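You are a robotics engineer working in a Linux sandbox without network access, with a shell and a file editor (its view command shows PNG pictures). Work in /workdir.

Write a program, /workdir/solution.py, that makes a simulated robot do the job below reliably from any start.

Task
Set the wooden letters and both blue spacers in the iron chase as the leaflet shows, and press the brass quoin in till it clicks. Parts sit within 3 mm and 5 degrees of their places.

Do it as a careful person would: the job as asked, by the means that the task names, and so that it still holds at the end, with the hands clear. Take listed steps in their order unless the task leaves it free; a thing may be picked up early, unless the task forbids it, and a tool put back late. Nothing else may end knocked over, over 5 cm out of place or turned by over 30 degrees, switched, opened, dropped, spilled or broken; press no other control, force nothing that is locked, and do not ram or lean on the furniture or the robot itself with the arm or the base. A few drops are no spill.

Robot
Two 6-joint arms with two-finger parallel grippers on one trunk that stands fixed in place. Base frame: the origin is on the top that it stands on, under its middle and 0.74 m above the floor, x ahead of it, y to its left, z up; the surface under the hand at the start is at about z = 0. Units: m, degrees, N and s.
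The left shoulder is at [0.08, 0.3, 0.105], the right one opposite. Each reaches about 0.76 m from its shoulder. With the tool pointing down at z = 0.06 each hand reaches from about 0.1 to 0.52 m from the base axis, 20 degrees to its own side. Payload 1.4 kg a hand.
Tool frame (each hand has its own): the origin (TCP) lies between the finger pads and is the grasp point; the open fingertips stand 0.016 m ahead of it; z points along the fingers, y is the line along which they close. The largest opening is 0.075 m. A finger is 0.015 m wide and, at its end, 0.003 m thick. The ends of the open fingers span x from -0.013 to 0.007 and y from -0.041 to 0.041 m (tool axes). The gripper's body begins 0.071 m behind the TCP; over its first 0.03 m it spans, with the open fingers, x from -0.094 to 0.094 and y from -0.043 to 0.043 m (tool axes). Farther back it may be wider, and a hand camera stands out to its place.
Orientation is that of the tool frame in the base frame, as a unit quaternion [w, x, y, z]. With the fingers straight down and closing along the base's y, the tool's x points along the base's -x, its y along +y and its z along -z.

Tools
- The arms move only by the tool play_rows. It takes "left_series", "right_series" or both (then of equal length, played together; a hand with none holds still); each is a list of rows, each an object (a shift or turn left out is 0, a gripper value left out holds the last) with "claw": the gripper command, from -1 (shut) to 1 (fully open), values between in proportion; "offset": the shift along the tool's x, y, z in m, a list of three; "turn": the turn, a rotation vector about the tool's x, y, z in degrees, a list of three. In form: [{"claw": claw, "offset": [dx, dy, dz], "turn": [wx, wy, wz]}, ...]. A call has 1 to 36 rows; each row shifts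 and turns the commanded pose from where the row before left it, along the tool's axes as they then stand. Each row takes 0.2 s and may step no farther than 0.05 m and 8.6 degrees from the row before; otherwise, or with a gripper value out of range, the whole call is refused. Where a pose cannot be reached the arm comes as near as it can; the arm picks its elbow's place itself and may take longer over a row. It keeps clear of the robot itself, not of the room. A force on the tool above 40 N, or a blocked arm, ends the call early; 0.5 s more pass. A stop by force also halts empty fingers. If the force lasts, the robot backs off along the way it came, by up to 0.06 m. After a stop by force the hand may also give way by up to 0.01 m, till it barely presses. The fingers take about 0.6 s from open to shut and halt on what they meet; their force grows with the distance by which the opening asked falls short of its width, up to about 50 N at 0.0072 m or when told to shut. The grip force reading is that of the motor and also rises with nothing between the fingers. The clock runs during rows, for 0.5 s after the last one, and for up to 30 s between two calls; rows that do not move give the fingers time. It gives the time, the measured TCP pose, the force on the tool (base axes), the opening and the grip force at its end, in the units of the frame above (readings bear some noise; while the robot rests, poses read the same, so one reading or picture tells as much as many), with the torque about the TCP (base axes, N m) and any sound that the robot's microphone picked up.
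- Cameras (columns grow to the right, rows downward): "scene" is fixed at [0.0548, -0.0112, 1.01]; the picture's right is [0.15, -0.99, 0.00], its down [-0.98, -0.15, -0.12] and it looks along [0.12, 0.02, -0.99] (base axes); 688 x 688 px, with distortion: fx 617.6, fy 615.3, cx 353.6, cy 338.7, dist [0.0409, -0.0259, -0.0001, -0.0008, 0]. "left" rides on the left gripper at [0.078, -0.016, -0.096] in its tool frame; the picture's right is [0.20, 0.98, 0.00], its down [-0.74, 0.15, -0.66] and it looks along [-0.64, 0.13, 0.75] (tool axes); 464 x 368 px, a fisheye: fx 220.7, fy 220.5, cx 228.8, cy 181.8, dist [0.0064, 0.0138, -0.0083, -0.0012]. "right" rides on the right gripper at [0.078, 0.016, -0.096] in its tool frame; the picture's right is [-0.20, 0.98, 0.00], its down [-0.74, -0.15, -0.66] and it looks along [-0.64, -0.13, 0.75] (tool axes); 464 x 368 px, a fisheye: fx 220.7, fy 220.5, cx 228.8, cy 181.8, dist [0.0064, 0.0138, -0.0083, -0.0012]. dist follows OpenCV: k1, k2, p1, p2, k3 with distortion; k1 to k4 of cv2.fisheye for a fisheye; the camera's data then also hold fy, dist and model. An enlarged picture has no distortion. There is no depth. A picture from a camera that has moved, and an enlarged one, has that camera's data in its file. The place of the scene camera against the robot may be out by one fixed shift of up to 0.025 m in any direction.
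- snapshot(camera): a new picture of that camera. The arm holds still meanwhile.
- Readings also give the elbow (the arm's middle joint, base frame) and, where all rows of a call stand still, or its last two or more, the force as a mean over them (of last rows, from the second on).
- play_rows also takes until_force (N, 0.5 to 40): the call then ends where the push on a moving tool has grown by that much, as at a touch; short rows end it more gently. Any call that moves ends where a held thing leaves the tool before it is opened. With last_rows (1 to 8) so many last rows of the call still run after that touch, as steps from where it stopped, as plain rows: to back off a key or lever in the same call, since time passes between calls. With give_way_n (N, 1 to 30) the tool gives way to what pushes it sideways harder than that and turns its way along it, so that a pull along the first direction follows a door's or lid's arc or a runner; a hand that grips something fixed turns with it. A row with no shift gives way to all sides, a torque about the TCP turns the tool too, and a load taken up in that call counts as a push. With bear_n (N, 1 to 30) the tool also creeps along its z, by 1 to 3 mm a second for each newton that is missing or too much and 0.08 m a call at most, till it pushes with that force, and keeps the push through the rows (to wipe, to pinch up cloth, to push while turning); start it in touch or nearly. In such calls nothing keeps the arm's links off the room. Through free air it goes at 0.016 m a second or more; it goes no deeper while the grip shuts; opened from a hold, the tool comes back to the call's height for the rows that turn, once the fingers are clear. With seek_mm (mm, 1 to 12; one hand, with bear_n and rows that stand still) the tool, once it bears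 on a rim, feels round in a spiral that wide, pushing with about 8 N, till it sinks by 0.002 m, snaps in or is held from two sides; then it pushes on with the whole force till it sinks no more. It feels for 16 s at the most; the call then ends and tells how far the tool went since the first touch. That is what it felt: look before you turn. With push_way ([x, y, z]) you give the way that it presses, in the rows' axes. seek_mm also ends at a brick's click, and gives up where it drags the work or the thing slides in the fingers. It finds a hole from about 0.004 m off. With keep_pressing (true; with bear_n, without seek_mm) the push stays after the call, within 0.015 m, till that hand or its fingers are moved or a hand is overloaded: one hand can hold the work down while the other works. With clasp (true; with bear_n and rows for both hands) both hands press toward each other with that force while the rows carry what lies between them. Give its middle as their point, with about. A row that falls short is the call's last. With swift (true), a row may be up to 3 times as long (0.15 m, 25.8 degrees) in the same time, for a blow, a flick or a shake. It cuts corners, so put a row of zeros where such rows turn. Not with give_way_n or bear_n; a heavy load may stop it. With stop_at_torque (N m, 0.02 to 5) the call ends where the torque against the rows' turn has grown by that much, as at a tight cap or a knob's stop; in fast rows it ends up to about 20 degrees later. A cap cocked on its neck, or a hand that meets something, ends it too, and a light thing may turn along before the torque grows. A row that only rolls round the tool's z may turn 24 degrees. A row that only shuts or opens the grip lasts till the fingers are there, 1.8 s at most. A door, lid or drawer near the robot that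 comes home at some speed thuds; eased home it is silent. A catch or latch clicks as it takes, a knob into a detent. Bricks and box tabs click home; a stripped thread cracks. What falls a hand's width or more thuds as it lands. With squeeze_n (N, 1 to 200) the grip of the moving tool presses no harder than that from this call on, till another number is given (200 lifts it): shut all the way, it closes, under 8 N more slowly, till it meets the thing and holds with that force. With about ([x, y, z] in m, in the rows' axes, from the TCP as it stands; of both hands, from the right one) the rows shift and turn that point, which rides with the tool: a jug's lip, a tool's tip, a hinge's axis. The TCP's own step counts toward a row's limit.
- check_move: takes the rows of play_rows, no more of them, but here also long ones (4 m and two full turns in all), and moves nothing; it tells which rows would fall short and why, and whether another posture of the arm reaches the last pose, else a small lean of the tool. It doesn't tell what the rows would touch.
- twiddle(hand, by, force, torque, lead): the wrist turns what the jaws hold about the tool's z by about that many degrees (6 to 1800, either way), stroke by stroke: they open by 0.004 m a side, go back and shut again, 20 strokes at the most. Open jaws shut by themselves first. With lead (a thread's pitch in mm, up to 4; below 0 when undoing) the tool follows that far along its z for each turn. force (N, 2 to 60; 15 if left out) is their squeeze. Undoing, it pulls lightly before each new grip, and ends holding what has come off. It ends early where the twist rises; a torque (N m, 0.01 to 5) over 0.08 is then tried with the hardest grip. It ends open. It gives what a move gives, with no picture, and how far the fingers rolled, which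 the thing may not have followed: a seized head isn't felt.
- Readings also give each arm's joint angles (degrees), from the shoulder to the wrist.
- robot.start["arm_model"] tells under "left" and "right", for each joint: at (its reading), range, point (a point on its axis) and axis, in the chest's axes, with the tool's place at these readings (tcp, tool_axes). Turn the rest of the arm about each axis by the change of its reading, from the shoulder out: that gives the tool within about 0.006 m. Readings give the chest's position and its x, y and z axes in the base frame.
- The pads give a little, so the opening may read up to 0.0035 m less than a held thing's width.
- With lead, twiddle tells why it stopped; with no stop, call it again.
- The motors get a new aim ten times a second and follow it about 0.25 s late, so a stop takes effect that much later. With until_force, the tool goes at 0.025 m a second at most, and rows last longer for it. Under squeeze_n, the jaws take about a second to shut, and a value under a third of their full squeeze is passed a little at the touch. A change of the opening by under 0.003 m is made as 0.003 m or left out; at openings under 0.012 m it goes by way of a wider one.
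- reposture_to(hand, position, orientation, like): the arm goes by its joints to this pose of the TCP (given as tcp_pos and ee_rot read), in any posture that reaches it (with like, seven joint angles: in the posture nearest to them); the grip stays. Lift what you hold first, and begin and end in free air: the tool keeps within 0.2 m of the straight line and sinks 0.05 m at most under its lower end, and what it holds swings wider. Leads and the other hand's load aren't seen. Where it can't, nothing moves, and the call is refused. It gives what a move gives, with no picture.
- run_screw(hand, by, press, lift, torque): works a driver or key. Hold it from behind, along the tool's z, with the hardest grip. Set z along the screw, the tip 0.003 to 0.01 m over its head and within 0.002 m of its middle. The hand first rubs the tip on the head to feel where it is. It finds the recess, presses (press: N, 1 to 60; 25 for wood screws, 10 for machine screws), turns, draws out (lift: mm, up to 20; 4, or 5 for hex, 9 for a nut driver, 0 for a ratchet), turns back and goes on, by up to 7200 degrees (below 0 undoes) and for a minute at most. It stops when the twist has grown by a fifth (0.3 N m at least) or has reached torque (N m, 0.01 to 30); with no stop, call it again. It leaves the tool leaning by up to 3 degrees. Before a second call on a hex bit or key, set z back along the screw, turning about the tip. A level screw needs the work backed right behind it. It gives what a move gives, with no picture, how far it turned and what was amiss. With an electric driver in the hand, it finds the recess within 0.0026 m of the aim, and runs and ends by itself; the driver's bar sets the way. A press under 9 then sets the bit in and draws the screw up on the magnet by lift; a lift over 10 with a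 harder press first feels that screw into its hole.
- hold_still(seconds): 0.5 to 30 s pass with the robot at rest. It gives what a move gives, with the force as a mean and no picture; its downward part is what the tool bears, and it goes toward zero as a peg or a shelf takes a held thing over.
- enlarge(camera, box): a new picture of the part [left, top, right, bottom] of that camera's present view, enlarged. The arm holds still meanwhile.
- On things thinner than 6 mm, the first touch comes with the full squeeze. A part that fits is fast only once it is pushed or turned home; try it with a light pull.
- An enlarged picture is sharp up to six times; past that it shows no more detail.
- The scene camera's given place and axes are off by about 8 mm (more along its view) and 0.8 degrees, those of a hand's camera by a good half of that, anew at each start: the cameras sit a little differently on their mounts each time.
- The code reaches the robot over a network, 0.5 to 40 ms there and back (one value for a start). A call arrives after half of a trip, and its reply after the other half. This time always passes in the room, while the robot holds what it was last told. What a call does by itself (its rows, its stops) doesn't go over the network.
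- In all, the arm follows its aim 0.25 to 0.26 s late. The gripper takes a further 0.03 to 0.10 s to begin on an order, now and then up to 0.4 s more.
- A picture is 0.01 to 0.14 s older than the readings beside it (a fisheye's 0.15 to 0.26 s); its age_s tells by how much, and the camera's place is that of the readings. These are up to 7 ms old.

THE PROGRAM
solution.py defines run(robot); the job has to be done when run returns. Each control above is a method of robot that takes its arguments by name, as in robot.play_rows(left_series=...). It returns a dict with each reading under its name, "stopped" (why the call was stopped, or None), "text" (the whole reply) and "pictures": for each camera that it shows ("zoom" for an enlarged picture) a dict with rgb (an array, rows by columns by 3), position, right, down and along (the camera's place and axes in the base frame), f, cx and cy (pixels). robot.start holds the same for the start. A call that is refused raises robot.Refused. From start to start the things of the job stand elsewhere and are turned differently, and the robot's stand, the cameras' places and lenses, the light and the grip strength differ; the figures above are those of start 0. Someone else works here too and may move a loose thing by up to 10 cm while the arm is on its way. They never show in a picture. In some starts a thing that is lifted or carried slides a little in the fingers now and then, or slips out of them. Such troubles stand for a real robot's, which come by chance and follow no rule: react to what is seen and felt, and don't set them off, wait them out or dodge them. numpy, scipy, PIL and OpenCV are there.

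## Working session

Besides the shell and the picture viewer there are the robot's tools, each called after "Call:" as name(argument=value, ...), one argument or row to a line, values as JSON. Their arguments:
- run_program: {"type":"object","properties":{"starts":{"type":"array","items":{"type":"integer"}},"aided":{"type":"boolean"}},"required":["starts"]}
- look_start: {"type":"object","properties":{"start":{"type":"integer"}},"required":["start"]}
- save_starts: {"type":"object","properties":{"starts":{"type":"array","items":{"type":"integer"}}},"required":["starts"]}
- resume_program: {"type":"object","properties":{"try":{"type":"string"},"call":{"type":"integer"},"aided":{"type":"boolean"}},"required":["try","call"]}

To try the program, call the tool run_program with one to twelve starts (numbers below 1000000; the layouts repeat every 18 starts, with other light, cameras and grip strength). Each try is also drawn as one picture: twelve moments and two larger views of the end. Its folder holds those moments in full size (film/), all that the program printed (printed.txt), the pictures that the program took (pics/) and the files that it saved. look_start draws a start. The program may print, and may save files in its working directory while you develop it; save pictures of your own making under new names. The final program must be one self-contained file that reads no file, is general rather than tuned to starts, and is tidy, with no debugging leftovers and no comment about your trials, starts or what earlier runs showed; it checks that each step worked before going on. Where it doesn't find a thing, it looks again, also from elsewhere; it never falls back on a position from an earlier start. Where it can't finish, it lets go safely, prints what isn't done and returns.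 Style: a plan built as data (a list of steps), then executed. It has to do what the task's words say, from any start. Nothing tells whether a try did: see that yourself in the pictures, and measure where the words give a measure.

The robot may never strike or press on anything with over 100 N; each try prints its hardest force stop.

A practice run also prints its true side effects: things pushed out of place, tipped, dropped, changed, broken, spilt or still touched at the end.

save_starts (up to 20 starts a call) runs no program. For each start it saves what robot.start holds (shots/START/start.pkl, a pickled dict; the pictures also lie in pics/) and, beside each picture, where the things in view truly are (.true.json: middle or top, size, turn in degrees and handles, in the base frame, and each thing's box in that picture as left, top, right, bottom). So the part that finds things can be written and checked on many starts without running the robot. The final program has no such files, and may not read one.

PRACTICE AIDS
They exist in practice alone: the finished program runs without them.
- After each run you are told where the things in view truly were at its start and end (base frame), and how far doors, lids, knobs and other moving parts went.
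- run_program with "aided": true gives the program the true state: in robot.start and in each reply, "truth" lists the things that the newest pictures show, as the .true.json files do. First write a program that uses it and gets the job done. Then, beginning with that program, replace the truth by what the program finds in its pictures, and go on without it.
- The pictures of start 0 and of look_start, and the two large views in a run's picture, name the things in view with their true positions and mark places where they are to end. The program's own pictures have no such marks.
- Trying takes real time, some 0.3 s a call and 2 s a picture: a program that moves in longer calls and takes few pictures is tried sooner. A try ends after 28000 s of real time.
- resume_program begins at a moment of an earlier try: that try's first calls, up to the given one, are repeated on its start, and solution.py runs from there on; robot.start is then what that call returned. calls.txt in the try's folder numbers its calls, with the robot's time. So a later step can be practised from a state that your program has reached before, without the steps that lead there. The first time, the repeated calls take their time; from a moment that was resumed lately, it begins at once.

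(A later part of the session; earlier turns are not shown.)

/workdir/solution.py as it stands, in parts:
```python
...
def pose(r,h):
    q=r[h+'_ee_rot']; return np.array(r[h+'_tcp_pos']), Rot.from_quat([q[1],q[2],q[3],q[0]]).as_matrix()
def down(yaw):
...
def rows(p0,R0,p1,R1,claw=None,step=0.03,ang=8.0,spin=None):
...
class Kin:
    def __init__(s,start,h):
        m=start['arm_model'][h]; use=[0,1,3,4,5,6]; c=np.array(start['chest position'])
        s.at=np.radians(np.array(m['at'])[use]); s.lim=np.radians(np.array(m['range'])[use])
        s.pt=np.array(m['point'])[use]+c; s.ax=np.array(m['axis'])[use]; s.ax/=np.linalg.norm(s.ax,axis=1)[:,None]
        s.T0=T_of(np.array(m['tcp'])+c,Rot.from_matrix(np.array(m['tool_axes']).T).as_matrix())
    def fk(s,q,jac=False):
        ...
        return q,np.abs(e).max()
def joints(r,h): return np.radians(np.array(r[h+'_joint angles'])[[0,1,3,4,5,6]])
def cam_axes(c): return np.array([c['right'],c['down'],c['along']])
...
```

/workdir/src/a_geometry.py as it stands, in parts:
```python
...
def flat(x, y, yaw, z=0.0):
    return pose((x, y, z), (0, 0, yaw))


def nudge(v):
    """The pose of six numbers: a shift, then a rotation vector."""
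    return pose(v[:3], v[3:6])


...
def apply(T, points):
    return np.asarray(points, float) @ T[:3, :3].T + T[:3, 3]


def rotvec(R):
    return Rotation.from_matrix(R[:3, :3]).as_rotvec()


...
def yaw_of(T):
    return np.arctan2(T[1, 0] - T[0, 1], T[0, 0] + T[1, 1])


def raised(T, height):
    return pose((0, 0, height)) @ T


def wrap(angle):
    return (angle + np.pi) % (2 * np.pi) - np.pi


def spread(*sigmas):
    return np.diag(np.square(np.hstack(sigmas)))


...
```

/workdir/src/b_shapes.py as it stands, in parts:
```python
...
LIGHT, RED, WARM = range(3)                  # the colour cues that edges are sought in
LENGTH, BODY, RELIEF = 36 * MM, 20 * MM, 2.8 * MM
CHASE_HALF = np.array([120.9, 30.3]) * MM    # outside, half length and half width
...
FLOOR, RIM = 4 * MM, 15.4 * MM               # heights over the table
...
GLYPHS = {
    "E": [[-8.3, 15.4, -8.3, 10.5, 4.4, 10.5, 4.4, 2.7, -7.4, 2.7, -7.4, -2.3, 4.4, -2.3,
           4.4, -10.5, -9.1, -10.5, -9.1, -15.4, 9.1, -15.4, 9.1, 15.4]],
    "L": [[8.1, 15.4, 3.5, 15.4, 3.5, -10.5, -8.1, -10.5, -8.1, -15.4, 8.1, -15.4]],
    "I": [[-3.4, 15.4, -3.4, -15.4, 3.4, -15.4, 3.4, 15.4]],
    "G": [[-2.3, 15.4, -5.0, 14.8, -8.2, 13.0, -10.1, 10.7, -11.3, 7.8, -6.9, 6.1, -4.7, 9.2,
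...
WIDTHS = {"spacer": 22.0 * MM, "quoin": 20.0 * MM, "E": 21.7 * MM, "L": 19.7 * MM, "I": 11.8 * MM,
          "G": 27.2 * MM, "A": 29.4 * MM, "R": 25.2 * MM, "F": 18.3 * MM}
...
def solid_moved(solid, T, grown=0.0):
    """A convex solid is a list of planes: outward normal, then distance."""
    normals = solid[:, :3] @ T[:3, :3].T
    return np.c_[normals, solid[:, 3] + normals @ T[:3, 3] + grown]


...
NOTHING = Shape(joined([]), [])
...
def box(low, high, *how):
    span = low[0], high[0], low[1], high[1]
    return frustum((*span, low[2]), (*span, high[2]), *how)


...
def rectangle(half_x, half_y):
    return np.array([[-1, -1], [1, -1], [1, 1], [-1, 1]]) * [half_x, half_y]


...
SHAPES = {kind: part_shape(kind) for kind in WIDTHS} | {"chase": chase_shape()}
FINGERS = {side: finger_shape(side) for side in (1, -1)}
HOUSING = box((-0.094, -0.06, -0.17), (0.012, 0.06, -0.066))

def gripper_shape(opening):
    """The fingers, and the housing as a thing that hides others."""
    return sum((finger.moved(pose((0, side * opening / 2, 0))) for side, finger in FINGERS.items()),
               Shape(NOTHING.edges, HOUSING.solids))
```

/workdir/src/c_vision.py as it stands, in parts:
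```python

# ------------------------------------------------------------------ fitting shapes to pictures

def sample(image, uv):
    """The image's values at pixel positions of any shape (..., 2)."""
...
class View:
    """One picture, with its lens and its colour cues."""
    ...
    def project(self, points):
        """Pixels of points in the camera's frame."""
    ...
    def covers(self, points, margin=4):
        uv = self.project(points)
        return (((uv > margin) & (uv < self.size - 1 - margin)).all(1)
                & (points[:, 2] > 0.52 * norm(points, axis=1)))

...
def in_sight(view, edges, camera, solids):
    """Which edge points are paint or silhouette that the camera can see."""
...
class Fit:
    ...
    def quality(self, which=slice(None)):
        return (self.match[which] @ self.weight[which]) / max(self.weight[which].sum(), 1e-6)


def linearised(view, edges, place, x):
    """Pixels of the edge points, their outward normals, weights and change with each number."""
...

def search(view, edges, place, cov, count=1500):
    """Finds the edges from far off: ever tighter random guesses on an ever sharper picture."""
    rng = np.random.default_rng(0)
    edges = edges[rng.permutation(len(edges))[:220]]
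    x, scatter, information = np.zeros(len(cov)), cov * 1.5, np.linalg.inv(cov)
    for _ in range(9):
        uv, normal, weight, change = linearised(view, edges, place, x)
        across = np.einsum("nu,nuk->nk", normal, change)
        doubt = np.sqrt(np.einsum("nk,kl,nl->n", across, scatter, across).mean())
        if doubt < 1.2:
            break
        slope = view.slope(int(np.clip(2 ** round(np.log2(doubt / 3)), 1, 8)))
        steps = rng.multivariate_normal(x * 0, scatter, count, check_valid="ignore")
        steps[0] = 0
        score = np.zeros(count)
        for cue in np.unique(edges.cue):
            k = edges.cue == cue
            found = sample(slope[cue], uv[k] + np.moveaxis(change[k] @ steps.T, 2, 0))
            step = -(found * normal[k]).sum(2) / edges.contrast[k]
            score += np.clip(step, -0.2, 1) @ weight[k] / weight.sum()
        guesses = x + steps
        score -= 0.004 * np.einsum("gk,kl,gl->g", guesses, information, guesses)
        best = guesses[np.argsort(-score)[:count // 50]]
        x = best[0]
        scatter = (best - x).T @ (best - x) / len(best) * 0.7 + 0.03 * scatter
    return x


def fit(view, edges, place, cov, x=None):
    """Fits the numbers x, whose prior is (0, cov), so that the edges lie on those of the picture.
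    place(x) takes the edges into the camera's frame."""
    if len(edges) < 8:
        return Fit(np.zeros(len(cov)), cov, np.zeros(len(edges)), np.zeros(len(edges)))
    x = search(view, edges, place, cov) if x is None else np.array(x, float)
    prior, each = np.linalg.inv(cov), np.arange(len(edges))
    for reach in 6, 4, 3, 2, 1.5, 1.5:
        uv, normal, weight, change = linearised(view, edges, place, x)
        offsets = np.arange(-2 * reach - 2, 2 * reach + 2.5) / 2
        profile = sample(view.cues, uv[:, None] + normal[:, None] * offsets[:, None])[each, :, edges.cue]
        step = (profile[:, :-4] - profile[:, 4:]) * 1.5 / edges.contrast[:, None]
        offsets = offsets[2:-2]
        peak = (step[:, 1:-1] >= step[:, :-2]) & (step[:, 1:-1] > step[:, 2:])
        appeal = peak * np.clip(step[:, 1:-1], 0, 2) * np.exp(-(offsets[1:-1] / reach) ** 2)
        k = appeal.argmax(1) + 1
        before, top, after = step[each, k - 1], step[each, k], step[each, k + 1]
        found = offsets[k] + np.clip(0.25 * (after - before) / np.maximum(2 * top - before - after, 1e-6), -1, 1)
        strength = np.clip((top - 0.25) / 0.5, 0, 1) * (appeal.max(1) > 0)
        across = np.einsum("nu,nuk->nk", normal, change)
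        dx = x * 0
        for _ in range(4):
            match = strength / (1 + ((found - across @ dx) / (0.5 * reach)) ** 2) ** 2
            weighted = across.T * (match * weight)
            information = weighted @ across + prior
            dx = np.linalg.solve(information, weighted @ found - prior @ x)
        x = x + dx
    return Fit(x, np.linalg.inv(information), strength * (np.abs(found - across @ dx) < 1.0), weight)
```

View /workdir/pics/a.png

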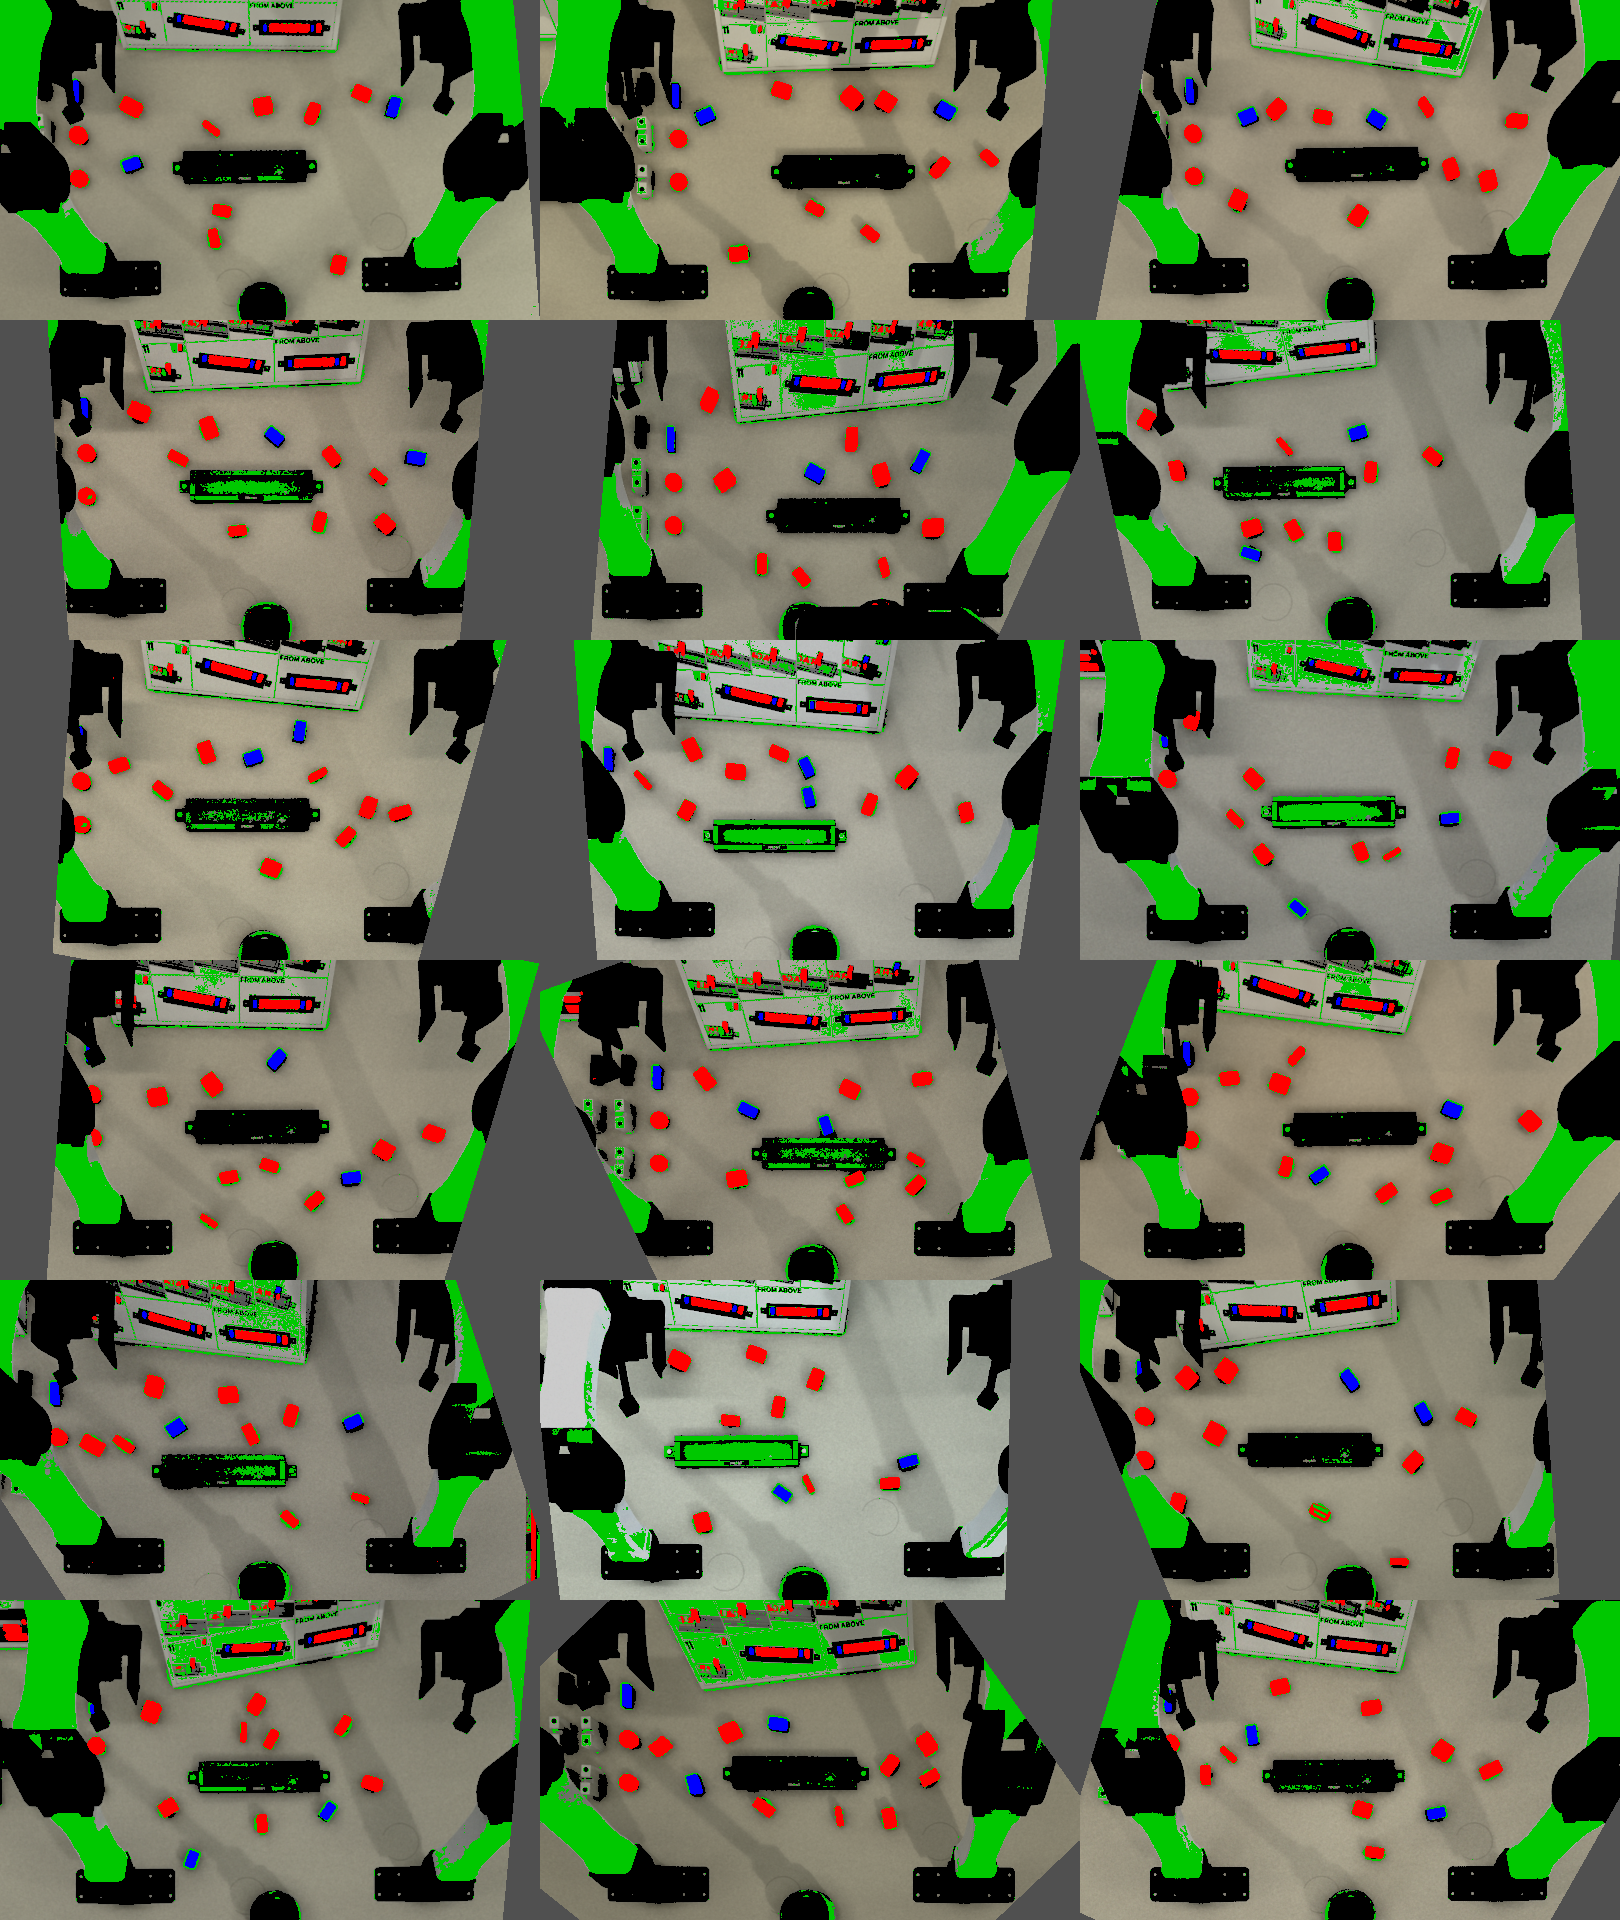

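```bash
cd /workdir && python3 - <<'E'
s=open('src/c_vision.py').read()
a=s.index('def search(');b=s.index('def fit(')
s=s[:a]+'''def edge_scores(view, edges, lines, steps, blur):
    """How well the edges lie on those of the blurred picture after each of many steps."""
    uv, normal, weight, change = lines
    slope, score = view.slope(int(np.clip(2 ** round(np.log2(blur)), 1, 8))), np.zeros(len(steps))
    for cue in np.unique(edges.cue):
        k = edges.cue == cue
        found = sample(slope[cue], uv[k] + np.moveaxis(change[k] @ steps.T, 2, 0))
        score += np.clip(-(found * normal[k]).sum(2) / edges.contrast[k], -0.2, 1) @ weight[k]
    return score / weight.sum()


def search(view, edges, place, cov, count=1500):
    """Finds the edges from far off: ever tighter random guesses on an ever sharper picture."""
    rng = np.random.default_rng(0)
    edges = edges[rng.permutation(len(edges))[:220]]
    x, scatter, information = np.zeros(len(cov)), cov * 1.5, np.linalg.inv(cov)
    for _ in range(9):
        lines = linearised(view, edges, place, x)
        across = np.einsum("nu,nuk->nk", lines[1], lines[3])
        doubt = np.sqrt(np.einsum("nk,kl,nl->n", across, scatter, across).mean())
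        if doubt < 1.2:
            break
        steps = rng.multivariate_normal(x * 0, scatter, count, check_valid="ignore")
        steps[0] = 0
        guesses = x + steps
        score = edge_scores(view, edges, lines, steps, doubt / 3)
        score -= 0.004 * np.einsum("gk,kl,gl->g", guesses, information, guesses)
        best = guesses[np.argsort(-score)[:count // 50]]
        x = best[0]
        scatter = (best - x).T @ (best - x) / len(best) * 0.7 + 0.03 * scatter
    return x


'''+s[b:]
s=s.rstrip()+'''


def fit_part(view, camera, part, sigmas, solids=()):
    """Fits a part's shift and turn, along the axes it is given in. Gives the part and the match."""
    shape, middle = SHAPES[part.kind], pose(apply(part.pose, (0, 0, BODY / 2)))
    free = np.diag(sigmas)[:, np.nonzero(sigmas)[0]]

    def place(x):
        return middle @ nudge(free @ x) @ inv(middle) @ part.pose

    x, to_camera = None, inv(camera)
    for _ in range(2):
        T = part.pose if x is None else place(x)
        moved = shape.moved(T)
        edges = shape.edges[in_sight(view, moved.edges, camera, moved.solids + list(solids))]
        result = fit(view, edges, lambda x: to_camera @ place(x), np.eye(free.shape[1]), x)
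        x = result.x
    return Part(part.kind, place(x), result.quality())


def sweep(view, camera, kind, rest, centre, radius):
    """Tries a part at every yaw near a place. Gives the best score and the part as it then lies."""
    shape, best = SHAPES[kind], (-1.0, None)
    shifts = np.mgrid[-radius:radius + 1e-6:1.5 * MM, -radius:radius + 1e-6:1.5 * MM].reshape(2, -1).T
    blur = view.f[0] * MM / norm(camera[:3, 3] - (*centre, 0))
    for yaw in np.arange(0, 360 if kind in ONE_WAY else 180, 7.5) * DEG:
        T = flat(*centre, yaw) @ rest
        edges = shape.edges[in_sight(view, shape.edges, inv(T) @ camera, [])]
        if len(edges) > 20:
            lines = linearised(view, edges, lambda x: inv(camera) @ pose((*x, 0)) @ T, np.zeros(2))
            score = edge_scores(view, edges, lines, shifts, blur)
            if score.max() > best[0]:
                best = score.max(), Part(kind, pose((*shifts[score.argmax()], 0)) @ T)
    return best
'''
open('src/c_vision.py','w').write(s)
s=open('src/b_shapes.py').read()
s=s.replace('''HOUSING = box(''','''ONE_WAY = set(GLYPHS) - {"I"}                # these don't look the same after half a turn
HOUSING = box(''')
s+='''

@dataclass(eq=False)
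class Part:
    kind: str
    pose: np.ndarray
    match: float = 1.0      # how well it fitted the picture it was last seen in

    @property
    def shape(self):
        return SHAPES[self.kind].moved(self.pose)

    @property
    def corners(self):
        top = BODY + RELIEF * (self.kind in GLYPHS)
        half = WIDTHS[self.kind] / 2, LENGTH / 2
        return apply(self.pose, [(*xy, z) for xy in rectangle(*half) for z in (0, top)])

    @property
    def middle(self):
        return self.corners.mean(0)
'''
open('src/b_shapes.py','w').write(s)
E
cat > src/d_arm.py <<'E'


# ------------------------------------------------------------------ the arms

class Trouble(Exception):
    """A step did not go as planned, so the bench has to be looked over again."""


JOINTS = [0, 1, 3, 4, 5, 6]                                         # the third reading is no joint
FRICTION = np.array([0.42, 1.12, 0.92, 0.55, 0.6, 0.62]) * DEG      # a motor trails its aim by this
BACKLASH = np.array([0.23, 0.08, 0.02, 0.06, 0.08, 0.07]) * DEG     # and its link trails it by this
PASSING = np.array([0.15, 0.1, 0.1, 0.25, 0.2, 0.15]) * DEG         # errors that change with posture
READY = np.array([0, 5, 92, 72, 90, 0]) * DEG
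PARKED = READY - [70 * DEG, 0, 0, 0, 0, 0]
WIDEST = 0.075


class Arm:
    """One arm. Its errors against the map are learnt from what its camera sees:
    the base's shift and turn, the tool's shift, and lasting and passing joint offsets."""

    def __init__(self, robot, side):
        start = robot.start
        model = start["arm_model"][side]
        chest = pose(start["chest position"], np.transpose(start["chest axes"]))
        self.robot, self.side = robot, side
        self.zero = np.radians(model["at"])[JOINTS]
        self.low, self.high = np.radians(model["range"])[JOINTS].T + np.outer([1, -1], FRICTION + 0.6 * DEG)
        self.points = apply(chest, model["point"])[JOINTS]
        self.axes = np.array(model["axis"])[JOINTS] @ chest[:3, :3].T
        self.axes /= norm(self.axes, axis=1, keepdims=True)
        self.home = chest @ pose(model["tcp"], Rotation.from_matrix(np.transpose(model["tool_axes"])).as_matrix())
        self.errors = np.zeros(21)
        self.cov = spread([12 * MM] * 2, 3 * MM, [0.7 * DEG] * 3, [1.2 * MM] * 3,
                          [0.4 * DEG] * 3, [1.6 * DEG] * 3, PASSING)
        self.links = self.zero
        self.note(start)
        self.mount = inv(self.read) @ View(start["pictures"][side]).given
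        self.aim = None         # the joints last commanded; None where the robot has set its own aim
        self.held = None        # the part in the fingers, with its pose in the tool frame

    def note(self, reply):
        """Takes in the readings of a reply."""
        w, x, y, z = reply[self.side + "_ee_rot"]
        self.read = pose(reply[self.side + "_tcp_pos"], Rotation.from_quat([x, y, z, w]).as_matrix())
        self.opening = reply[self.side + "_width"]
        self.motors = np.radians(reply[self.side + "_joint angles"])[JOINTS]
        links = np.clip(self.links, self.motors - BACKLASH, self.motors + BACKLASH)
        kept = 0.92 * np.exp(-norm(links - self.links))
        fading = np.r_[np.ones(15), np.full(6, kept)]
        self.links, self.errors = links, self.errors * fading
        self.cov = self.cov * np.outer(fading, fading) + spread(np.zeros(15), PASSING) * (1 - kept ** 2)
        return reply

    def chain(self, q):
        """The tool's pose as the robot reckons it, and its change with each joint."""
        T, lines = np.eye(4), []
        for point, axis, angle in zip(self.points, self.axes, q - self.zero):
            lines.append((T[:3, :3] @ point + T[:3, 3], T[:3, :3] @ axis))
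            R = cv2.Rodrigues(axis * angle)[0]
            T = T @ pose(point - R @ point, R)
        T = T @ self.home
        points, axes = np.transpose(lines, (1, 0, 2))
        return T, np.vstack([np.cross(axes, T[:3, 3] - points).T, axes.T])

    def tool_at(self, q, errors=None):
        e = self.errors if errors is None else errors
        return nudge(e[:6]) @ self.chain(q + e[9:15] + e[15:])[0] @ pose(e[6:9])

    @property
    def tool(self):
        return self.tool_at(self.links)

    @property
    def camera(self):
        return self.tool @ self.mount

    def solve(self, goal):
        """Joints that put the tool at the goal; at a joint's limit the tool leans instead.
        Also tells whether the goal is met."""
        e = self.errors
        goal = inv(nudge(e[:6])) @ goal @ pose(-e[6:9])
        q, offsets = READY.copy(), e[9:15] + e[15:]
        reach = goal[:3, 3] - self.points[0]
        q[0] = np.sign(self.axes[0, 2]) * np.arctan2(reach[1], reach[0])
        T, J = self.chain(q)
        q[5] = gap(T, goal)[3:] @ J[3:, 5]
        weights = np.array([1, 1, 1, 0.04, 0.04, 0.04])
        for _ in range(25):
            q = np.clip(q, self.low, self.high)
            T, J = self.chain(q + offsets)
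            miss, free = gap(T, goal) * weights, np.ones(6, bool)
            for _ in range(2):
                A = J * weights[:, None] * free
                step = np.linalg.solve(A.T @ A + 1e-6 * np.eye(6), A.T @ miss)
                free &= np.where(step > 0, q < self.high, q > self.low)
            if np.abs(step).max() < 1e-4:
                break
            q = q + step * min(1, 0.5 / np.abs(step).max())
        return np.clip(q, self.low, self.high), norm(miss) < 0.2 * MM

    def take_aim(self):
        """Sets the robot's aim to where the arm stands, so that it is known again."""
        T = self.chain(self.motors)[0]
        x, y, z, w = Rotation.from_matrix(T[:3, :3]).as_quat().tolist()
        self.aim = self.motors
        self.note(self.robot.reposture_to(hand=self.side, position=T[:3, 3].tolist(), orientation=[w, x, y, z],
                                          like=np.degrees(np.insert(self.motors, 2, 0)).tolist()))

    def play(self, rows, **options):
        for first in range(0, len(rows), 36):
            reply = self.note(self.robot.play_rows(**{self.side + "_series": rows[first:first + 36]}, **options))
            if reply["stopped"]:
                self.aim = None
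                raise Trouble(f"the {self.side} arm stopped: {reply['stopped']}")
        return reply

    def glide(self, q, pace=0.04):
        """Moves straight in joint space. Friction and backlash are taken up first."""
        if self.aim is None:
            self.take_aim()
        way = (q - self.links) * (np.abs(q - self.links) > 0.06 * DEG)
        first = np.where(way != 0, self.links + np.sign(way) * (FRICTION + BACKLASH), self.aim)
        tenths = [self.chain(first + way * t)[0] for t in np.linspace(0, 1, 11)]
        steps = np.array([gap(a, b) for a, b in zip(tenths, tenths[1:])])
        count = int(10 * max(norm(steps[:, :3], axis=1).max() / pace, norm(steps[:, 3:], axis=1).max() / (8 * DEG)))
        speed = np.r_[0, 1 / 3, 2 / 3, np.ones(max(count - 1, 0)), 2 / 3, 1 / 3]
        path = [self.chain(q)[0] for q in [self.aim, *first + np.outer(np.cumsum(speed) / speed.sum(), way)]]
        steps = [inv(a) @ b for a, b in zip(path, path[1:])]
        self.aim = first + way
        return self.play([{"offset": T[:3, 3].tolist(), "turn": np.degrees(rotvec(T)).tolist()} for T in steps] + [{}])

    def go(self, goal, pace=0.04):
        return self.glide(self.solve(goal)[0], pace)

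    def open(self, width):
        self.play([{"claw": float(np.clip(2 * width / WIDEST - 1, -1, 1))}, {}])

    def calibrate(self):
        """Finds how the camera sits on the hand from the outline of the fingers."""
        view = View(self.robot.enlarge(camera=self.side, box=[132, 90, 332, 290])["pictures"]["zoom"])
        given, fingers, x = self.mount, gripper_shape(self.opening).edges, None
        for _ in range(2):
            edges = fingers[in_sight(view, fingers, given if x is None else given @ nudge(x), HOUSING.solids)]
            result = fit(view, edges, lambda x: inv(given @ nudge(x)), spread([5 * MM] * 3, [0.6 * DEG] * 3), x)
            x = result.x
        if result.quality() > 0.7:
            self.mount = given @ nudge(x)
        return result.quality() > 0.7

    def own_solids(self):
        """What rides on the hand and hides things from its camera, in the tool frame."""
        held = self.held.shape.solids if self.held else []
        return [solid_moved(solid, np.eye(4), 1.5 * MM) for solid in gripper_shape(self.opening).solids + held]

    def locate(self, view, things):
        """Learns from a picture of known things where the hand truly is. Gives the match."""
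        camera = self.camera
        near = sum((t.shape for t in things if norm(t.pose[:3, 3] - camera[:3, 3]) < 0.4), NOTHING)
        moves = [inv(camera) @ self.tool_at(self.links, self.errors + d) @ self.mount for d in np.eye(21) * 1e-4]
        H = np.transpose([np.r_[T[:3, 3], rotvec(T)] for T in moves]) / 1e-4
        prior, own, x = H @ self.cov @ H.T, self.own_solids(), None
        for _ in range(2):
            guess = camera if x is None else camera @ nudge(x)
            solids = near.solids + [solid_moved(solid, guess @ inv(self.mount)) for solid in own]
            edges = near.edges[in_sight(view, near.edges, guess, solids)]
            result = fit(view, edges, lambda x: inv(camera @ nudge(x)), prior, x)
            x = result.x
        if result.quality() > 0.4:
            gain = self.cov @ H.T @ np.linalg.inv(prior)
            self.errors = self.errors + gain @ x
            self.cov = self.cov - gain @ (prior - result.cov) @ gain.T
        return result.quality()

    def look(self, things):
        view = View(self.robot.snapshot(camera=self.side)["pictures"][self.side])
        return view, self.locate(view, things)
E
cat > src/e_bench.py <<'E'


# ------------------------------------------------------------------ the map of the bench

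CELL = 2 * MM
GRID = np.mgrid[-0.02:0.62:CELL, -0.54:0.54:CELL].transpose(1, 2, 0)
ON_TABLE = np.array([2 * MM, 2 * MM, 0, 0, 0, 4 * DEG])    # the doubt about a part that stands on the table


def disc(diameter):
    cells = int(diameter / CELL) | 1
    return cv2.getStructuringElement(cv2.MORPH_ELLIPSE, (cells, cells))


def grown(mask, by):
    return cv2.dilate(mask.astype(np.uint8), disc(2 * by)) > 0


class TopView:
    """A picture drawn anew as seen from straight above, with what is not bare table in it."""

    def __init__(self, view, camera):
        self.view, self.camera = view, camera
        points = apply(inv(camera), np.c_[GRID.reshape(-1, 2), np.full(GRID[..., 0].size, BODY / 2)])
        uv = view.project(points).reshape(GRID.shape)
        self.seen = view.covers(points).reshape(GRID.shape[:2])
        middle = self.seen & (np.abs(GRID - (0.25, 0)) < (0.2, 0.25)).all(2)
        cues, rgb = sample(view.cues, uv), sample(view.rgb, uv) + np.float32(1)
        self.cues = cues - np.median(cues[middle], 0)
        self.bright = rgb.max(2) / np.median(rgb.max(2)[middle])
        self.warm = self.seen & ((self.cues[..., WARM] > 0.14) | (self.cues[..., RED] > 0.12))
        self.blue = self.seen & (self.cues[..., WARM] < -0.6)
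        lines = cv2.morphologyEx(self.bright, cv2.MORPH_BLACKHAT, disc(10 * MM)) > 0.15
        self.cluttered = self.seen & (lines | self.warm | (self.cues[..., WARM] < -0.14) | (self.bright < 0.62))

    def outline(self, corners):
        """The cells that a convex thing covers."""
        eye, mask = self.camera[:3, 3], np.zeros(self.seen.shape, np.uint8)
        points = eye + (corners - eye) * (BODY / 2 - eye[2]) / (corners - eye)[:, 2:]
        cells = np.round((points[:, :2] - GRID[0, 0]) / CELL)[:, ::-1].astype(np.int32)
        return cv2.fillConvexPoly(mask, cv2.convexHull(cells), 1) > 0

    def blobs(self, explained):
        """Patches in the colours of the parts, nearest first, each with the kinds it may be."""
        found = []
        for mask, kinds in (self.blue, ["spacer"]), (self.warm, ["quoin", *GLYPHS]):
            mask = cv2.morphologyEx((mask & ~explained).astype(np.uint8), cv2.MORPH_CLOSE, disc(10 * MM))
            count, labels = cv2.connectedComponents(cv2.morphologyEx(mask, cv2.MORPH_OPEN, disc(6 * MM)))
            found += [(labels == i, kinds) for i in range(1, count)]
        found = [blob for blob in found if 140e-6 < blob[0].sum() * CELL ** 2 < 5000e-6]
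        return sorted(found, key=lambda blob: GRID[blob[0]][:, 0].mean())

    def dark_bar(self):
        """The pose of the patch that is most like the chase: long, dark and with light table round it."""
        dark = np.float32(np.clip(4 * (0.95 - self.bright), 0, 1) * self.seen)
        offsets, best = np.mgrid[-0.15:0.151:CELL, -0.15:0.151:CELL].transpose(1, 2, 0), (-1.0, None)
        for yaw in np.arange(-180, 0, 5) * DEG:
            beyond = (np.abs(offsets @ flat(0, 0, yaw)[:2, :2]) - CHASE_HALF).max(2)
            inside, ring = beyond < 0, (beyond > 2 * MM) & (beyond < 20 * MM)
            score = cv2.filter2D(dark, -1, inside / inside.sum() - ring / ring.sum())
            if score.max() > best[0]:
                best = score.max(), flat(*GRID.reshape(-1, 2)[score.argmax()], yaw)
        return best[1]


def identify(view, camera, cells, kinds):
    """The parts that a patch of table may be, best first."""
    centre = cells.mean(0)
    radius = np.clip(np.ptp(cells, axis=0).max() / 2 - 16 * MM, 4.5 * MM, 30 * MM)
    tried = sorted((sweep(view, camera, kind, np.eye(4), centre, radius) for kind in kinds), key=lambda t: -t[0])
    parts = [fit_part(view, camera, part, ON_TABLE) for _, part in tried[:3] if part]
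    return sorted(parts, key=lambda part: -part.match)


class Bench:
    """What stands where. The map's frame is the base frame as the scene camera sees it."""

    def __init__(self, robot):
        self.robot = robot
        self.lift = 0.0         # how much higher the scene camera is than it says
        self.chase = None
        self.row = {}           # the parts that stand in the chase, by their place in the row
        self.loose = []
        self.top = None

    @property
    def things(self):
        return [self.chase, *self.row.values(), *self.loose]

    def zoom(self, points):
        """An enlarged scene picture round the points, and its camera."""
        view, camera = self.top.view, self.top.camera
        uv = view.project(apply(inv(camera), points))
        half = int(max(np.ptp(uv, axis=0).max() / 2 + 8, view.size.min() / 12 + 1))
        u, v = np.clip((uv.min(0) + uv.max(0)) / 2, half, view.size - half).astype(int).tolist()
        view = View(self.robot.enlarge(camera="scene", box=[u - half, v - half, u + half, v + half])["pictures"]["zoom"])
        return view, raised(view.given, self.lift)

    def overview(self):
        view = View(self.robot.snapshot(camera="scene")["pictures"]["scene"])
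        self.top = TopView(view, raised(view.given, self.lift))

    def find_chase(self):
        """Its known size also tells how high the scene camera is. Its front rail bears a label."""
        self.overview()
        guess = self.top.dark_bar()
        view, camera = self.zoom(apply(guess, np.c_[rectangle(0.15, 0.04), np.zeros(4)]))
        chase = fit_part(view, camera, Part("chase", guess), [6 * MM, 6 * MM, 15 * MM, 0, 0, 3 * DEG])
        if chase.match < 0.5:
            raise Trouble("the chase was not found")
        label = np.mgrid[-0.015:0.015:0.5 * MM, 0.022:0.027:0.5 * MM, RIM:1].reshape(3, -1).T
        back, front = (sample(view.cues, view.project(apply(inv(camera) @ chase.pose, label * (1, side, 1))))[:, LIGHT]
                       for side in (1, -1))
        self.lift -= chase.pose[2, 3]
        self.chase = Part("chase", flat(*chase.pose[:2, 3], yaw_of(chase.pose) + np.pi * (back.std() > 2 * front.std())))
        self.top = None

    def lacks(self, kind):
        return sum(part.kind == kind for part in self.things) < ROW.count(kind)

    def survey(self):
        """Looks the table over. Only what has changed since the last time is looked at closely."""
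        before = self.top
        self.overview()
        top = self.top
        changed = top.seen
        if before:
            changed = np.abs(cv2.GaussianBlur(top.cues - before.cues, (0, 0), 1)[..., RED:]).max(2) > 0.08
        self.loose = [part for part in self.loose if not (changed & top.outline(part.corners)).any()]
        zooms = []
        for mask, kinds in top.blobs(self.explained(2 * MM)):
            if (mask & changed).any() and any(map(self.lacks, kinds)):
                points = np.c_[GRID[mask].mean(0) + rectangle(0.035, 0.035), np.zeros(4)]
                close = [(view, camera) for view, camera in zooms if view.covers(apply(inv(camera), points)).all()]
                zooms += [] if close else [self.zoom(points)]
                self.enter(identify(*(close or zooms)[-1], GRID[mask], kinds))

    def enter(self, candidates):
        for part in candidates:
            if part.match > 0.5 and self.lacks(part.kind):
                self.loose.append(part)
                return

    def explained(self, margin):
        mask = np.zeros(self.top.seen.shape, bool)
        for part in self.things[1:]:
            mask |= self.top.outline(part.corners)
        return grown(mask, margin)
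E
cat > dev/z_survey.py <<'E'

ROW = ["spacer", "E", "L", "I", "G", "A", "R", "F", "spacer", "quoin"]
def kind_of(name): return 'spacer' if 'spacer' in name else 'quoin' if 'quoin' in name else name[7].upper() if 'letter' in name else None
def run(robot):
    import time,pickle
    np.set_printoptions(precision=2,suppress=True,linewidth=170)
    arms=[Arm(robot,s) for s in('left','right')]
    for a in arms:
        print('cal',a.calibrate());a.glide(READY);r=a.glide(PARKED);print(a.tool[:3,3],(a.links-PARKED)/DEG)
    global identify
    old=identify;log=[]
    def identify(view,camera,cells,kinds):
        t=time.time();c=old(view,camera,cells,kinds);print('  id',cells.mean(0),len(cells)*4,[(p.kind,round(p.match,2)) for p in c],round(time.time()-t,1));log.append((view.picture,camera,cells,kinds));return c
    b=Bench(robot);b.find_chase();print('chase',b.chase.pose[:2,3],yaw_of(b.chase.pose)/DEG,b.lift)
    b.survey();r=robot.snapshot(camera='scene');T=[t for t in r['truth'] if kind_of(t['name'])]
    for p in b.loose:
        t=min(T,key=lambda t:norm(t['centre'][:2]-p.pose[:2,3]));d=wrap(yaw_of(p.pose)-t['yaw']*DEG)
        if p.kind not in ONE_WAY:d=wrap(2*d)/2
        print(p.kind,'OK' if kind_of(t['name'])==p.kind and abs(d)<0.06 else 'WRONG',(p.pose[:2,3]-t['centre'][:2])*1000,round(d/DEG,1))
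    print('found',len(b.loose),'of',len(T))
    pickle.dump(dict(log=log,truth=r['truth'],scene=b.top.view.picture,lift=b.lift,chase=b.chase.pose,loose=[(p.kind,p.pose) for p in b.loose],start={k:v for k,v in robot.start.items()}),open('log.pkl','wb'))
    b.survey();print('again',len(b.loose))
E
cat src/[a-y]_*.py dev/z_survey.py > solution.py; python3 -c "exec(open('solution.py').read())"
```

```text
(no output)
```

Call:
run_program(
  starts=[0,4,14],
  aided=true,
)

```text
start 0: the program ran to its end; ended at 16 s after 24 calls; force stops 0; side effects: none; picture: runs/010_start0/film.png
truly, at the start (base frame, m): blue spacer middle [0.284, 0.251, 0.01], turned 19.0 degrees; letter e block middle [0.191, 0.077, 0.012], turned 171.0 degrees; letter l block middle [0.418, -0.203, 0.012], turned -24.0 degrees; letter i block middle [0.352, 0.095, 0.012], turned 142.0 degrees; letter g block middle [0.395, 0.251, 0.012], turned -27.0 degrees; letter a block middle [0.395, -0.008, 0.012], turned 11.0 degrees; letter r block middle [0.081, -0.152, 0.012], turned 77.0 degrees; letter f block middle [0.137, 0.092, 0.012], turned -81.0 degrees; blue spacer middle [0.39, -0.265, 0.01], turned 73.0 degrees; spring quoin middle [0.379, -0.104, 0.01], turned -112.0 degrees; paper fence middle [0.427, 0.36, 0.008], turned -90.0 degrees; thumb nut middle [0.342, 0.355, 0.008], turned -90.0 degrees; bearing block middle [0.348, 0.42, 0.018], turned -88.0 degrees; bearing cap middle [0.442, 0.42, 0.008], turned -93.0 degrees; thumb nut middle [0.257, 0.355, 0.008], turned -90.0 degrees; bearing block middle [0.256, 0.42, 0.018], turned -92.0 degrees
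truly, at the end (base frame, m): blue spacer middle [0.284, 0.251, 0.01], turned 19.0 degrees; letter e block middle [0.191, 0.077, 0.012], turned 171.0 degrees; letter l block middle [0.418, -0.203, 0.012], turned -24.0 degrees; letter i block middle [0.352, 0.095, 0.012], turned 142.0 degrees; letter g block middle [0.395, 0.251, 0.012], turned -27.0 degrees; letter a block middle [0.395, -0.008, 0.012], turned 11.0 degrees; letter r block middle [0.081, -0.152, 0.012], turned 77.0 degrees; letter f block middle [0.137, 0.092, 0.012], turned -81.0 degrees; blue spacer middle [0.39, -0.265, 0.01], turned 73.0 degrees; spring quoin middle [0.379, -0.104, 0.01], turned -112.0 degrees; bearing block middle [0.256, 0.48, 0.018], turned -92.0 degrees; bearing block middle [0.256, 0.42, 0.018], turned -92.0 degrees; bearing block middle [0.348, 0.48, 0.018], turned -88.0 degrees; thumb nut middle [0.257, 0.355, 0.008], turned -90.0 degrees; bearing block middle [0.348, 0.42, 0.018], turned -88.0 degrees; thumb nut middle [0.342, 0.355, 0.008], turned -90.0 degrees
cal True
[0.16 0.58 0.15] [-0.17 -0.62  0.88 -0.14  1.12  0.43]
cal True
[ 0.16 -0.58  0.16] [-0.07  0.12 -0.48 -0.04  1.02 -0.83]
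chase [0.28 0.05] -89.30932948124037 -0.01664882046195821
  id [ 0.09 -0.14] 1096 [('R', np.float64(0.9)), ('E', np.float64(0.43)), ('F', np.float64(0.4))] 0.3
  id [0.14 0.11] 784 [('F', np.float64(0.89)), ('L', np.float64(0.45)), ('E', np.float64(0.43))] 0.3
  id [0.2  0.09] 892 [('E', np.float64(0.84)), ('L', np.float64(0.59)), ('F', np.float64(0.4))] 0.3
  id [0.26 0.37] 1028 [('F', np.float64(0.16)), ('quoin', np.float64(0.16)), ('L', np.float64(0.11))] 0.3
  id [0.29 0.27] 752 [('spacer', np.float64(0.95))] 0.1
  id [0.34 0.38] 1100 [('quoin', np.float64(0.17)), ('F', np.float64(0.14)), ('L', np.float64(0.12))] 0.3
  id [0.36 0.11] 624 [('I', np.float64(0.88)), ('L', np.float64(0.29)), ('F', np.float64(0.26))] 0.3
  id [ 0.39 -0.08] 1116 [('quoin', np.float64(0.82)), ('L', np.float64(0.51)), ('I', np.float64(0.32))] 0.4
  id [0.4  0.27] 1360 [('G', np.float64(0.95)), ('E', np.float64(0.43)), ('L', np.float64(0.41))] 0.4
  id [ 0.4  -0.24] 800 [('spacer', np.float64(0.67))] 0.1
  id [0.4  0.01] 1388 [('A', np.float64(0.93)), ('L', np.float64(0.3)), ('I', np.float64(0.29))] 0.4
  id [ 0.43 -0.18] 1072 [('L', np.float64(0.83)), ('E', np.float64(0.47)), ('I', np.float64(0.36))] 0.5
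R OK [ 7.53 15.41] 0.5
F OK [ 4.09 15.51] 0.6
E OK [ 4.08 15.96] 0.4
spacer OK [ 1.95 18.79] 1.0
I OK [ 4.83 18.74] 0.6
quoin OK [ 6.48 18.94] 1.4
G OK [ 3.45 20.23] 1.0
spacer OK [ 8.93 19.97] 0.9
A OK [ 5.55 19.7 ] 0.6
L OK [ 7.82 20.55] 0.4
found 10 of 10
again 10

start 4: the program ran to its end; ended at 17 s after 25 calls; force stops 0; side effects: none; picture: runs/010_start4/film.png
truly, at the start (base frame, m): blue spacer middle [0.309, -0.024, 0.01], turned 151.0 degrees; letter e block middle [0.454, 0.184, 0.012], turned 64.0 degrees; letter l block middle [0.13, 0.082, 0.012], turned -93.0 degrees; letter i block middle [0.123, -0.159, 0.012], turned 105.0 degrees; letter g block middle [0.296, 0.154, 0.012], turned -143.0 degrees; letter a block middle [0.201, -0.257, 0.012], turned 3.0 degrees; letter r block middle [0.306, -0.154, 0.012], turned -74.0 degrees; letter f block middle [0.104, 0.004, 0.012], turned -50.0 degrees; blue spacer middle [0.333, -0.233, 0.01], turned 62.0 degrees; spring quoin middle [0.377, -0.096, 0.01], turned -91.0 degrees; bearing cap middle [0.392, 0.32, 0.008], turned -93.0 degrees; paper fence middle [0.377, 0.26, 0.008], turned -90.0 degrees; bearing cap middle [0.392, 0.38, 0.008], turned -93.0 degrees; bearing block middle [0.298, 0.32, 0.018], turned -88.0 degrees; thumb nut middle [0.292, 0.255, 0.008], turned -90.0 degrees; bearing block middle [0.298, 0.38, 0.018], turned -88.0 degrees
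truly, at the end (base frame, m): blue spacer middle [0.309, -0.024, 0.01], turned 151.0 degrees; letter e block middle [0.454, 0.184, 0.012], turned 64.0 degrees; letter l block middle [0.13, 0.082, 0.012], turned -93.0 degrees; letter i block middle [0.123, -0.159, 0.012], turned 105.0 degrees; letter g block middle [0.296, 0.154, 0.012], turned -143.0 degrees; letter a block middle [0.201, -0.257, 0.012], turned 3.0 degrees; letter r block middle [0.306, -0.154, 0.012], turned -74.0 degrees; letter f block middle [0.104, 0.004, 0.012], turned -50.0 degrees; blue spacer middle [0.333, -0.233, 0.01], turned 62.0 degrees; spring quoin middle [0.377, -0.096, 0.01], turned -91.0 degrees; bearing block middle [0.206, 0.38, 0.018], turned -92.0 degrees; bearing block middle [0.298, 0.38, 0.018], turned -88.0 degrees; bearing block middle [0.206, 0.32, 0.018], turned -92.0 degrees; roller rest middle [0.232, 0.835, 0.018], turned -90.0 degrees; paste pan middle [0.362, 0.765, 0.011], turned -87.0 degrees; bearing block middle [0.298, 0.32, 0.018], turned -88.0 degrees
cal True
[0.16 0.58 0.15] [ 0.13 -0.52  0.58 -0.04  0.72 -0.33]
cal True
[ 0.16 -0.58  0.16] [-0.07 -0.52 -0.08 -0.04 -0.02 -0.23]
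chase [ 0.22 -0.06] -89.94501512813204 -0.011666549867890287
  id [0.1  0.02] 860 [('F', np.float64(0.81)), ('L', np.float64(0.44)), ('E', np.float64(0.43))] 0.3
  id [ 0.12 -0.15] 712 [('I', np.float64(0.8)), ('L', np.float64(0.26)), ('F', np.float64(0.25))] 0.3
  id [0.13 0.09] 824 [('L', np.float64(0.64)), ('E', np.float64(0.43)), ('F', np.float64(0.26))] 0.3
  id [ 0.2  -0.24] 1552 [('A', np.float64(0.87)), ('I', np.float64(0.29)), ('F', np.float64(0.18))] 0.3
  id [0.2  0.27] 1008 [('quoin', np.float64(0.14)), ('F', np.float64(0.13)), ('L', np.float64(0.09))] 0.3
  id [0.29 0.27] 1032 [('quoin', np.float64(0.15)), ('L', np.float64(0.11)), ('F', np.float64(0.06))] 0.3
  id [0.29 0.17] 1464 [('G', np.float64(0.88)), ('E', np.float64(0.34)), ('R', np.float64(0.3))] 0.4
  id [ 0.3  -0.14] 1420 [('R', np.float64(0.71)), ('F', np.float64(0.52)), ('E', np.float64(0.46))] 0.4
  id [ 0.31 -0.01] 960 [('spacer', np.float64(0.94))] 0.1
  id [ 0.33 -0.22] 904 [('spacer', np.float64(0.68))] 0.1
  id [ 0.37 -0.08] 1204 [('quoin', np.float64(0.77)), ('L', np.float64(0.32)), ('I', np.float64(0.23))] 0.7
  id [0.45 0.2 ] 1372 [('E', np.float64(0.9)), ('L', np.float64(0.58)), ('F', np.float64(0.5))] 0.6
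F OK [-1.85 12.17] 0.2
I OK [-2.04 11.7 ] 0.4
L OK [-2.2  12.39] 0.1
A OK [-1.75 12.87] 0.3
G OK [-3.   13.63] -0.1
R OK [-2.36 12.76] 0.2
spacer OK [-2.4  13.64] 0.6
spacer OK [-2.4  13.84] 0.0
quoin OK [-2.95 13.41] -0.1
E OK [-2.47 13.87] -0.2
found 10 of 10
again 10

start 14: the program ran to its end; ended at 17 s after 25 calls; force stops 0; side effects: none; picture: runs/010_start14/film.png
truly, at the start (base frame, m): blue spacer middle [0.411, 0.003, 0.01], turned -53.0 degrees; letter e block middle [0.417, 0.321, 0.012], turned 46.0 degrees; letter l block middle [0.338, -0.225, 0.012], turned 152.0 degrees; letter i block middle [0.057, -0.094, 0.012], turned -2.0 degrees; letter g block middle [0.43, 0.243, 0.012], turned 55.0 degrees; letter a block middle [0.308, 0.266, 0.012], turned -119.0 degrees; letter r block middle [0.251, -0.121, 0.012], turned -131.0 degrees; letter f block middle [0.172, 0.339, 0.012], turned 74.0 degrees; blue spacer middle [0.347, -0.142, 0.01], turned -61.0 degrees; spring quoin middle [0.153, 0.061, 0.01], turned 154.0 degrees; paper fence middle [0.427, 0.41, 0.008], turned -90.0 degrees; thumb nut middle [0.342, 0.405, 0.008], turned -90.0 degrees; bearing block middle [0.348, 0.47, 0.018], turned -88.0 degrees; thumb nut middle [0.257, 0.405, 0.008], turned -90.0 degrees; bearing cap middle [0.442, 0.47, 0.008], turned -93.0 degrees; bearing block middle [0.256, 0.47, 0.018], turned -92.0 degrees
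truly, at the end (base frame, m): blue spacer middle [0.411, 0.003, 0.01], turned -53.0 degrees; letter e block middle [0.417, 0.321, 0.012], turned 46.0 degrees; letter l block middle [0.338, -0.225, 0.012], turned 152.0 degrees; letter i block middle [0.057, -0.094, 0.012], turned -2.0 degrees; letter g block middle [0.43, 0.243, 0.012], turned 55.0 degrees; letter a block middle [0.308, 0.266, 0.012], turned -119.0 degrees; letter r block middle [0.251, -0.121, 0.012], turned -131.0 degrees; letter f block middle [0.172, 0.339, 0.012], turned 74.0 degrees; blue spacer middle [0.347, -0.142, 0.01], turned -61.0 degrees; spring quoin middle [0.153, 0.061, 0.01], turned 154.0 degrees; bearing block middle [0.256, 0.53, 0.018], turned -92.0 degrees; bearing block middle [0.256, 0.47, 0.018], turned -92.0 degrees; bearing block middle [0.348, 0.53, 0.018], turned -88.0 degrees; thumb nut middle [0.257, 0.405, 0.008], turned -90.0 degrees; bearing block middle [0.348, 0.47, 0.018], turned -88.0 degrees; thumb nut middle [0.342, 0.405, 0.008], turned -90.0 degrees
cal True
[0.16 0.58 0.15] [ 0.03  0.02  0.58 -0.24  1.12  1.13]
cal True
[ 0.16 -0.58  0.15] [ 0.23  0.42  0.48 -0.54  0.08 -0.13]
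chase [0.27 0.08] -89.91421647595661 -0.02049463708226628
  id [ 0.05 -0.1 ] 536 [('I', np.float64(0.7)), ('L', np.float64(0.32)), ('F', np.float64(0.27))] 0.3
  id [0.15 0.06] 1000 [('quoin', np.float64(0.78)), ('L', np.float64(0.32)), ('I', np.float64(0.25))] 0.3
  id [0.17 0.34] 1080 [('F', np.float64(0.94)), ('L', np.float64(0.48)), ('E', np.float64(0.44))] 0.3
  id [ 0.25 -0.13] 1212 [('R', np.float64(0.92)), ('F', np.float64(0.51)), ('L', np.float64(0.47))] 0.4
  id [0.25 0.4 ] 1056 [('quoin', np.float64(0.18)), ('F', np.float64(0.11)), ('L', np.float64(0.1))] 0.3
  id [0.3  0.26] 1556 [('A', np.float64(0.92)), ('L', np.float64(0.35)), ('I', np.float64(0.23))] 0.5
  id [ 0.34 -0.23] 1104 [('L', np.float64(0.92)), ('F', np.float64(0.54)), ('I', np.float64(0.36))] 0.3
  id [0.34 0.4 ] 1092 [('quoin', np.float64(0.14)), ('F', np.float64(0.1)), ('L', np.float64(0.06))] 0.3
  id [ 0.35 -0.15] 808 [('spacer', np.float64(0.91))] 0.1
  id [ 0.41 -0.  ] 856 [('spacer', np.float64(0.89))] 0.1
  id [0.41 0.32] 1408 [('E', np.float64(0.83)), ('L', np.float64(0.6)), ('F', np.float64(0.42))] 0.5
  id [0.43 0.24] 1592 [('G', np.float64(0.97)), ('I', np.float64(0.39)), ('R', np.float64(0.34))] 0.8
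I OK [-3.44 -4.61] -0.1
quoin OK [-2.76 -4.64] 0.3
F OK [-3.35 -4.25] 0.3
R OK [-2.45 -5.35] -0.2
A OK [-3.58 -4.28] 0.1
L OK [-2.01 -5.13] 0.5
spacer OK [-3.14 -4.41] -0.6
spacer OK [-2.91 -5.14] -0.2
E OK [-3.64 -4.51] 0.5
G OK [-2.98 -4.13] 0.0
found 10 of 10
again 10
```

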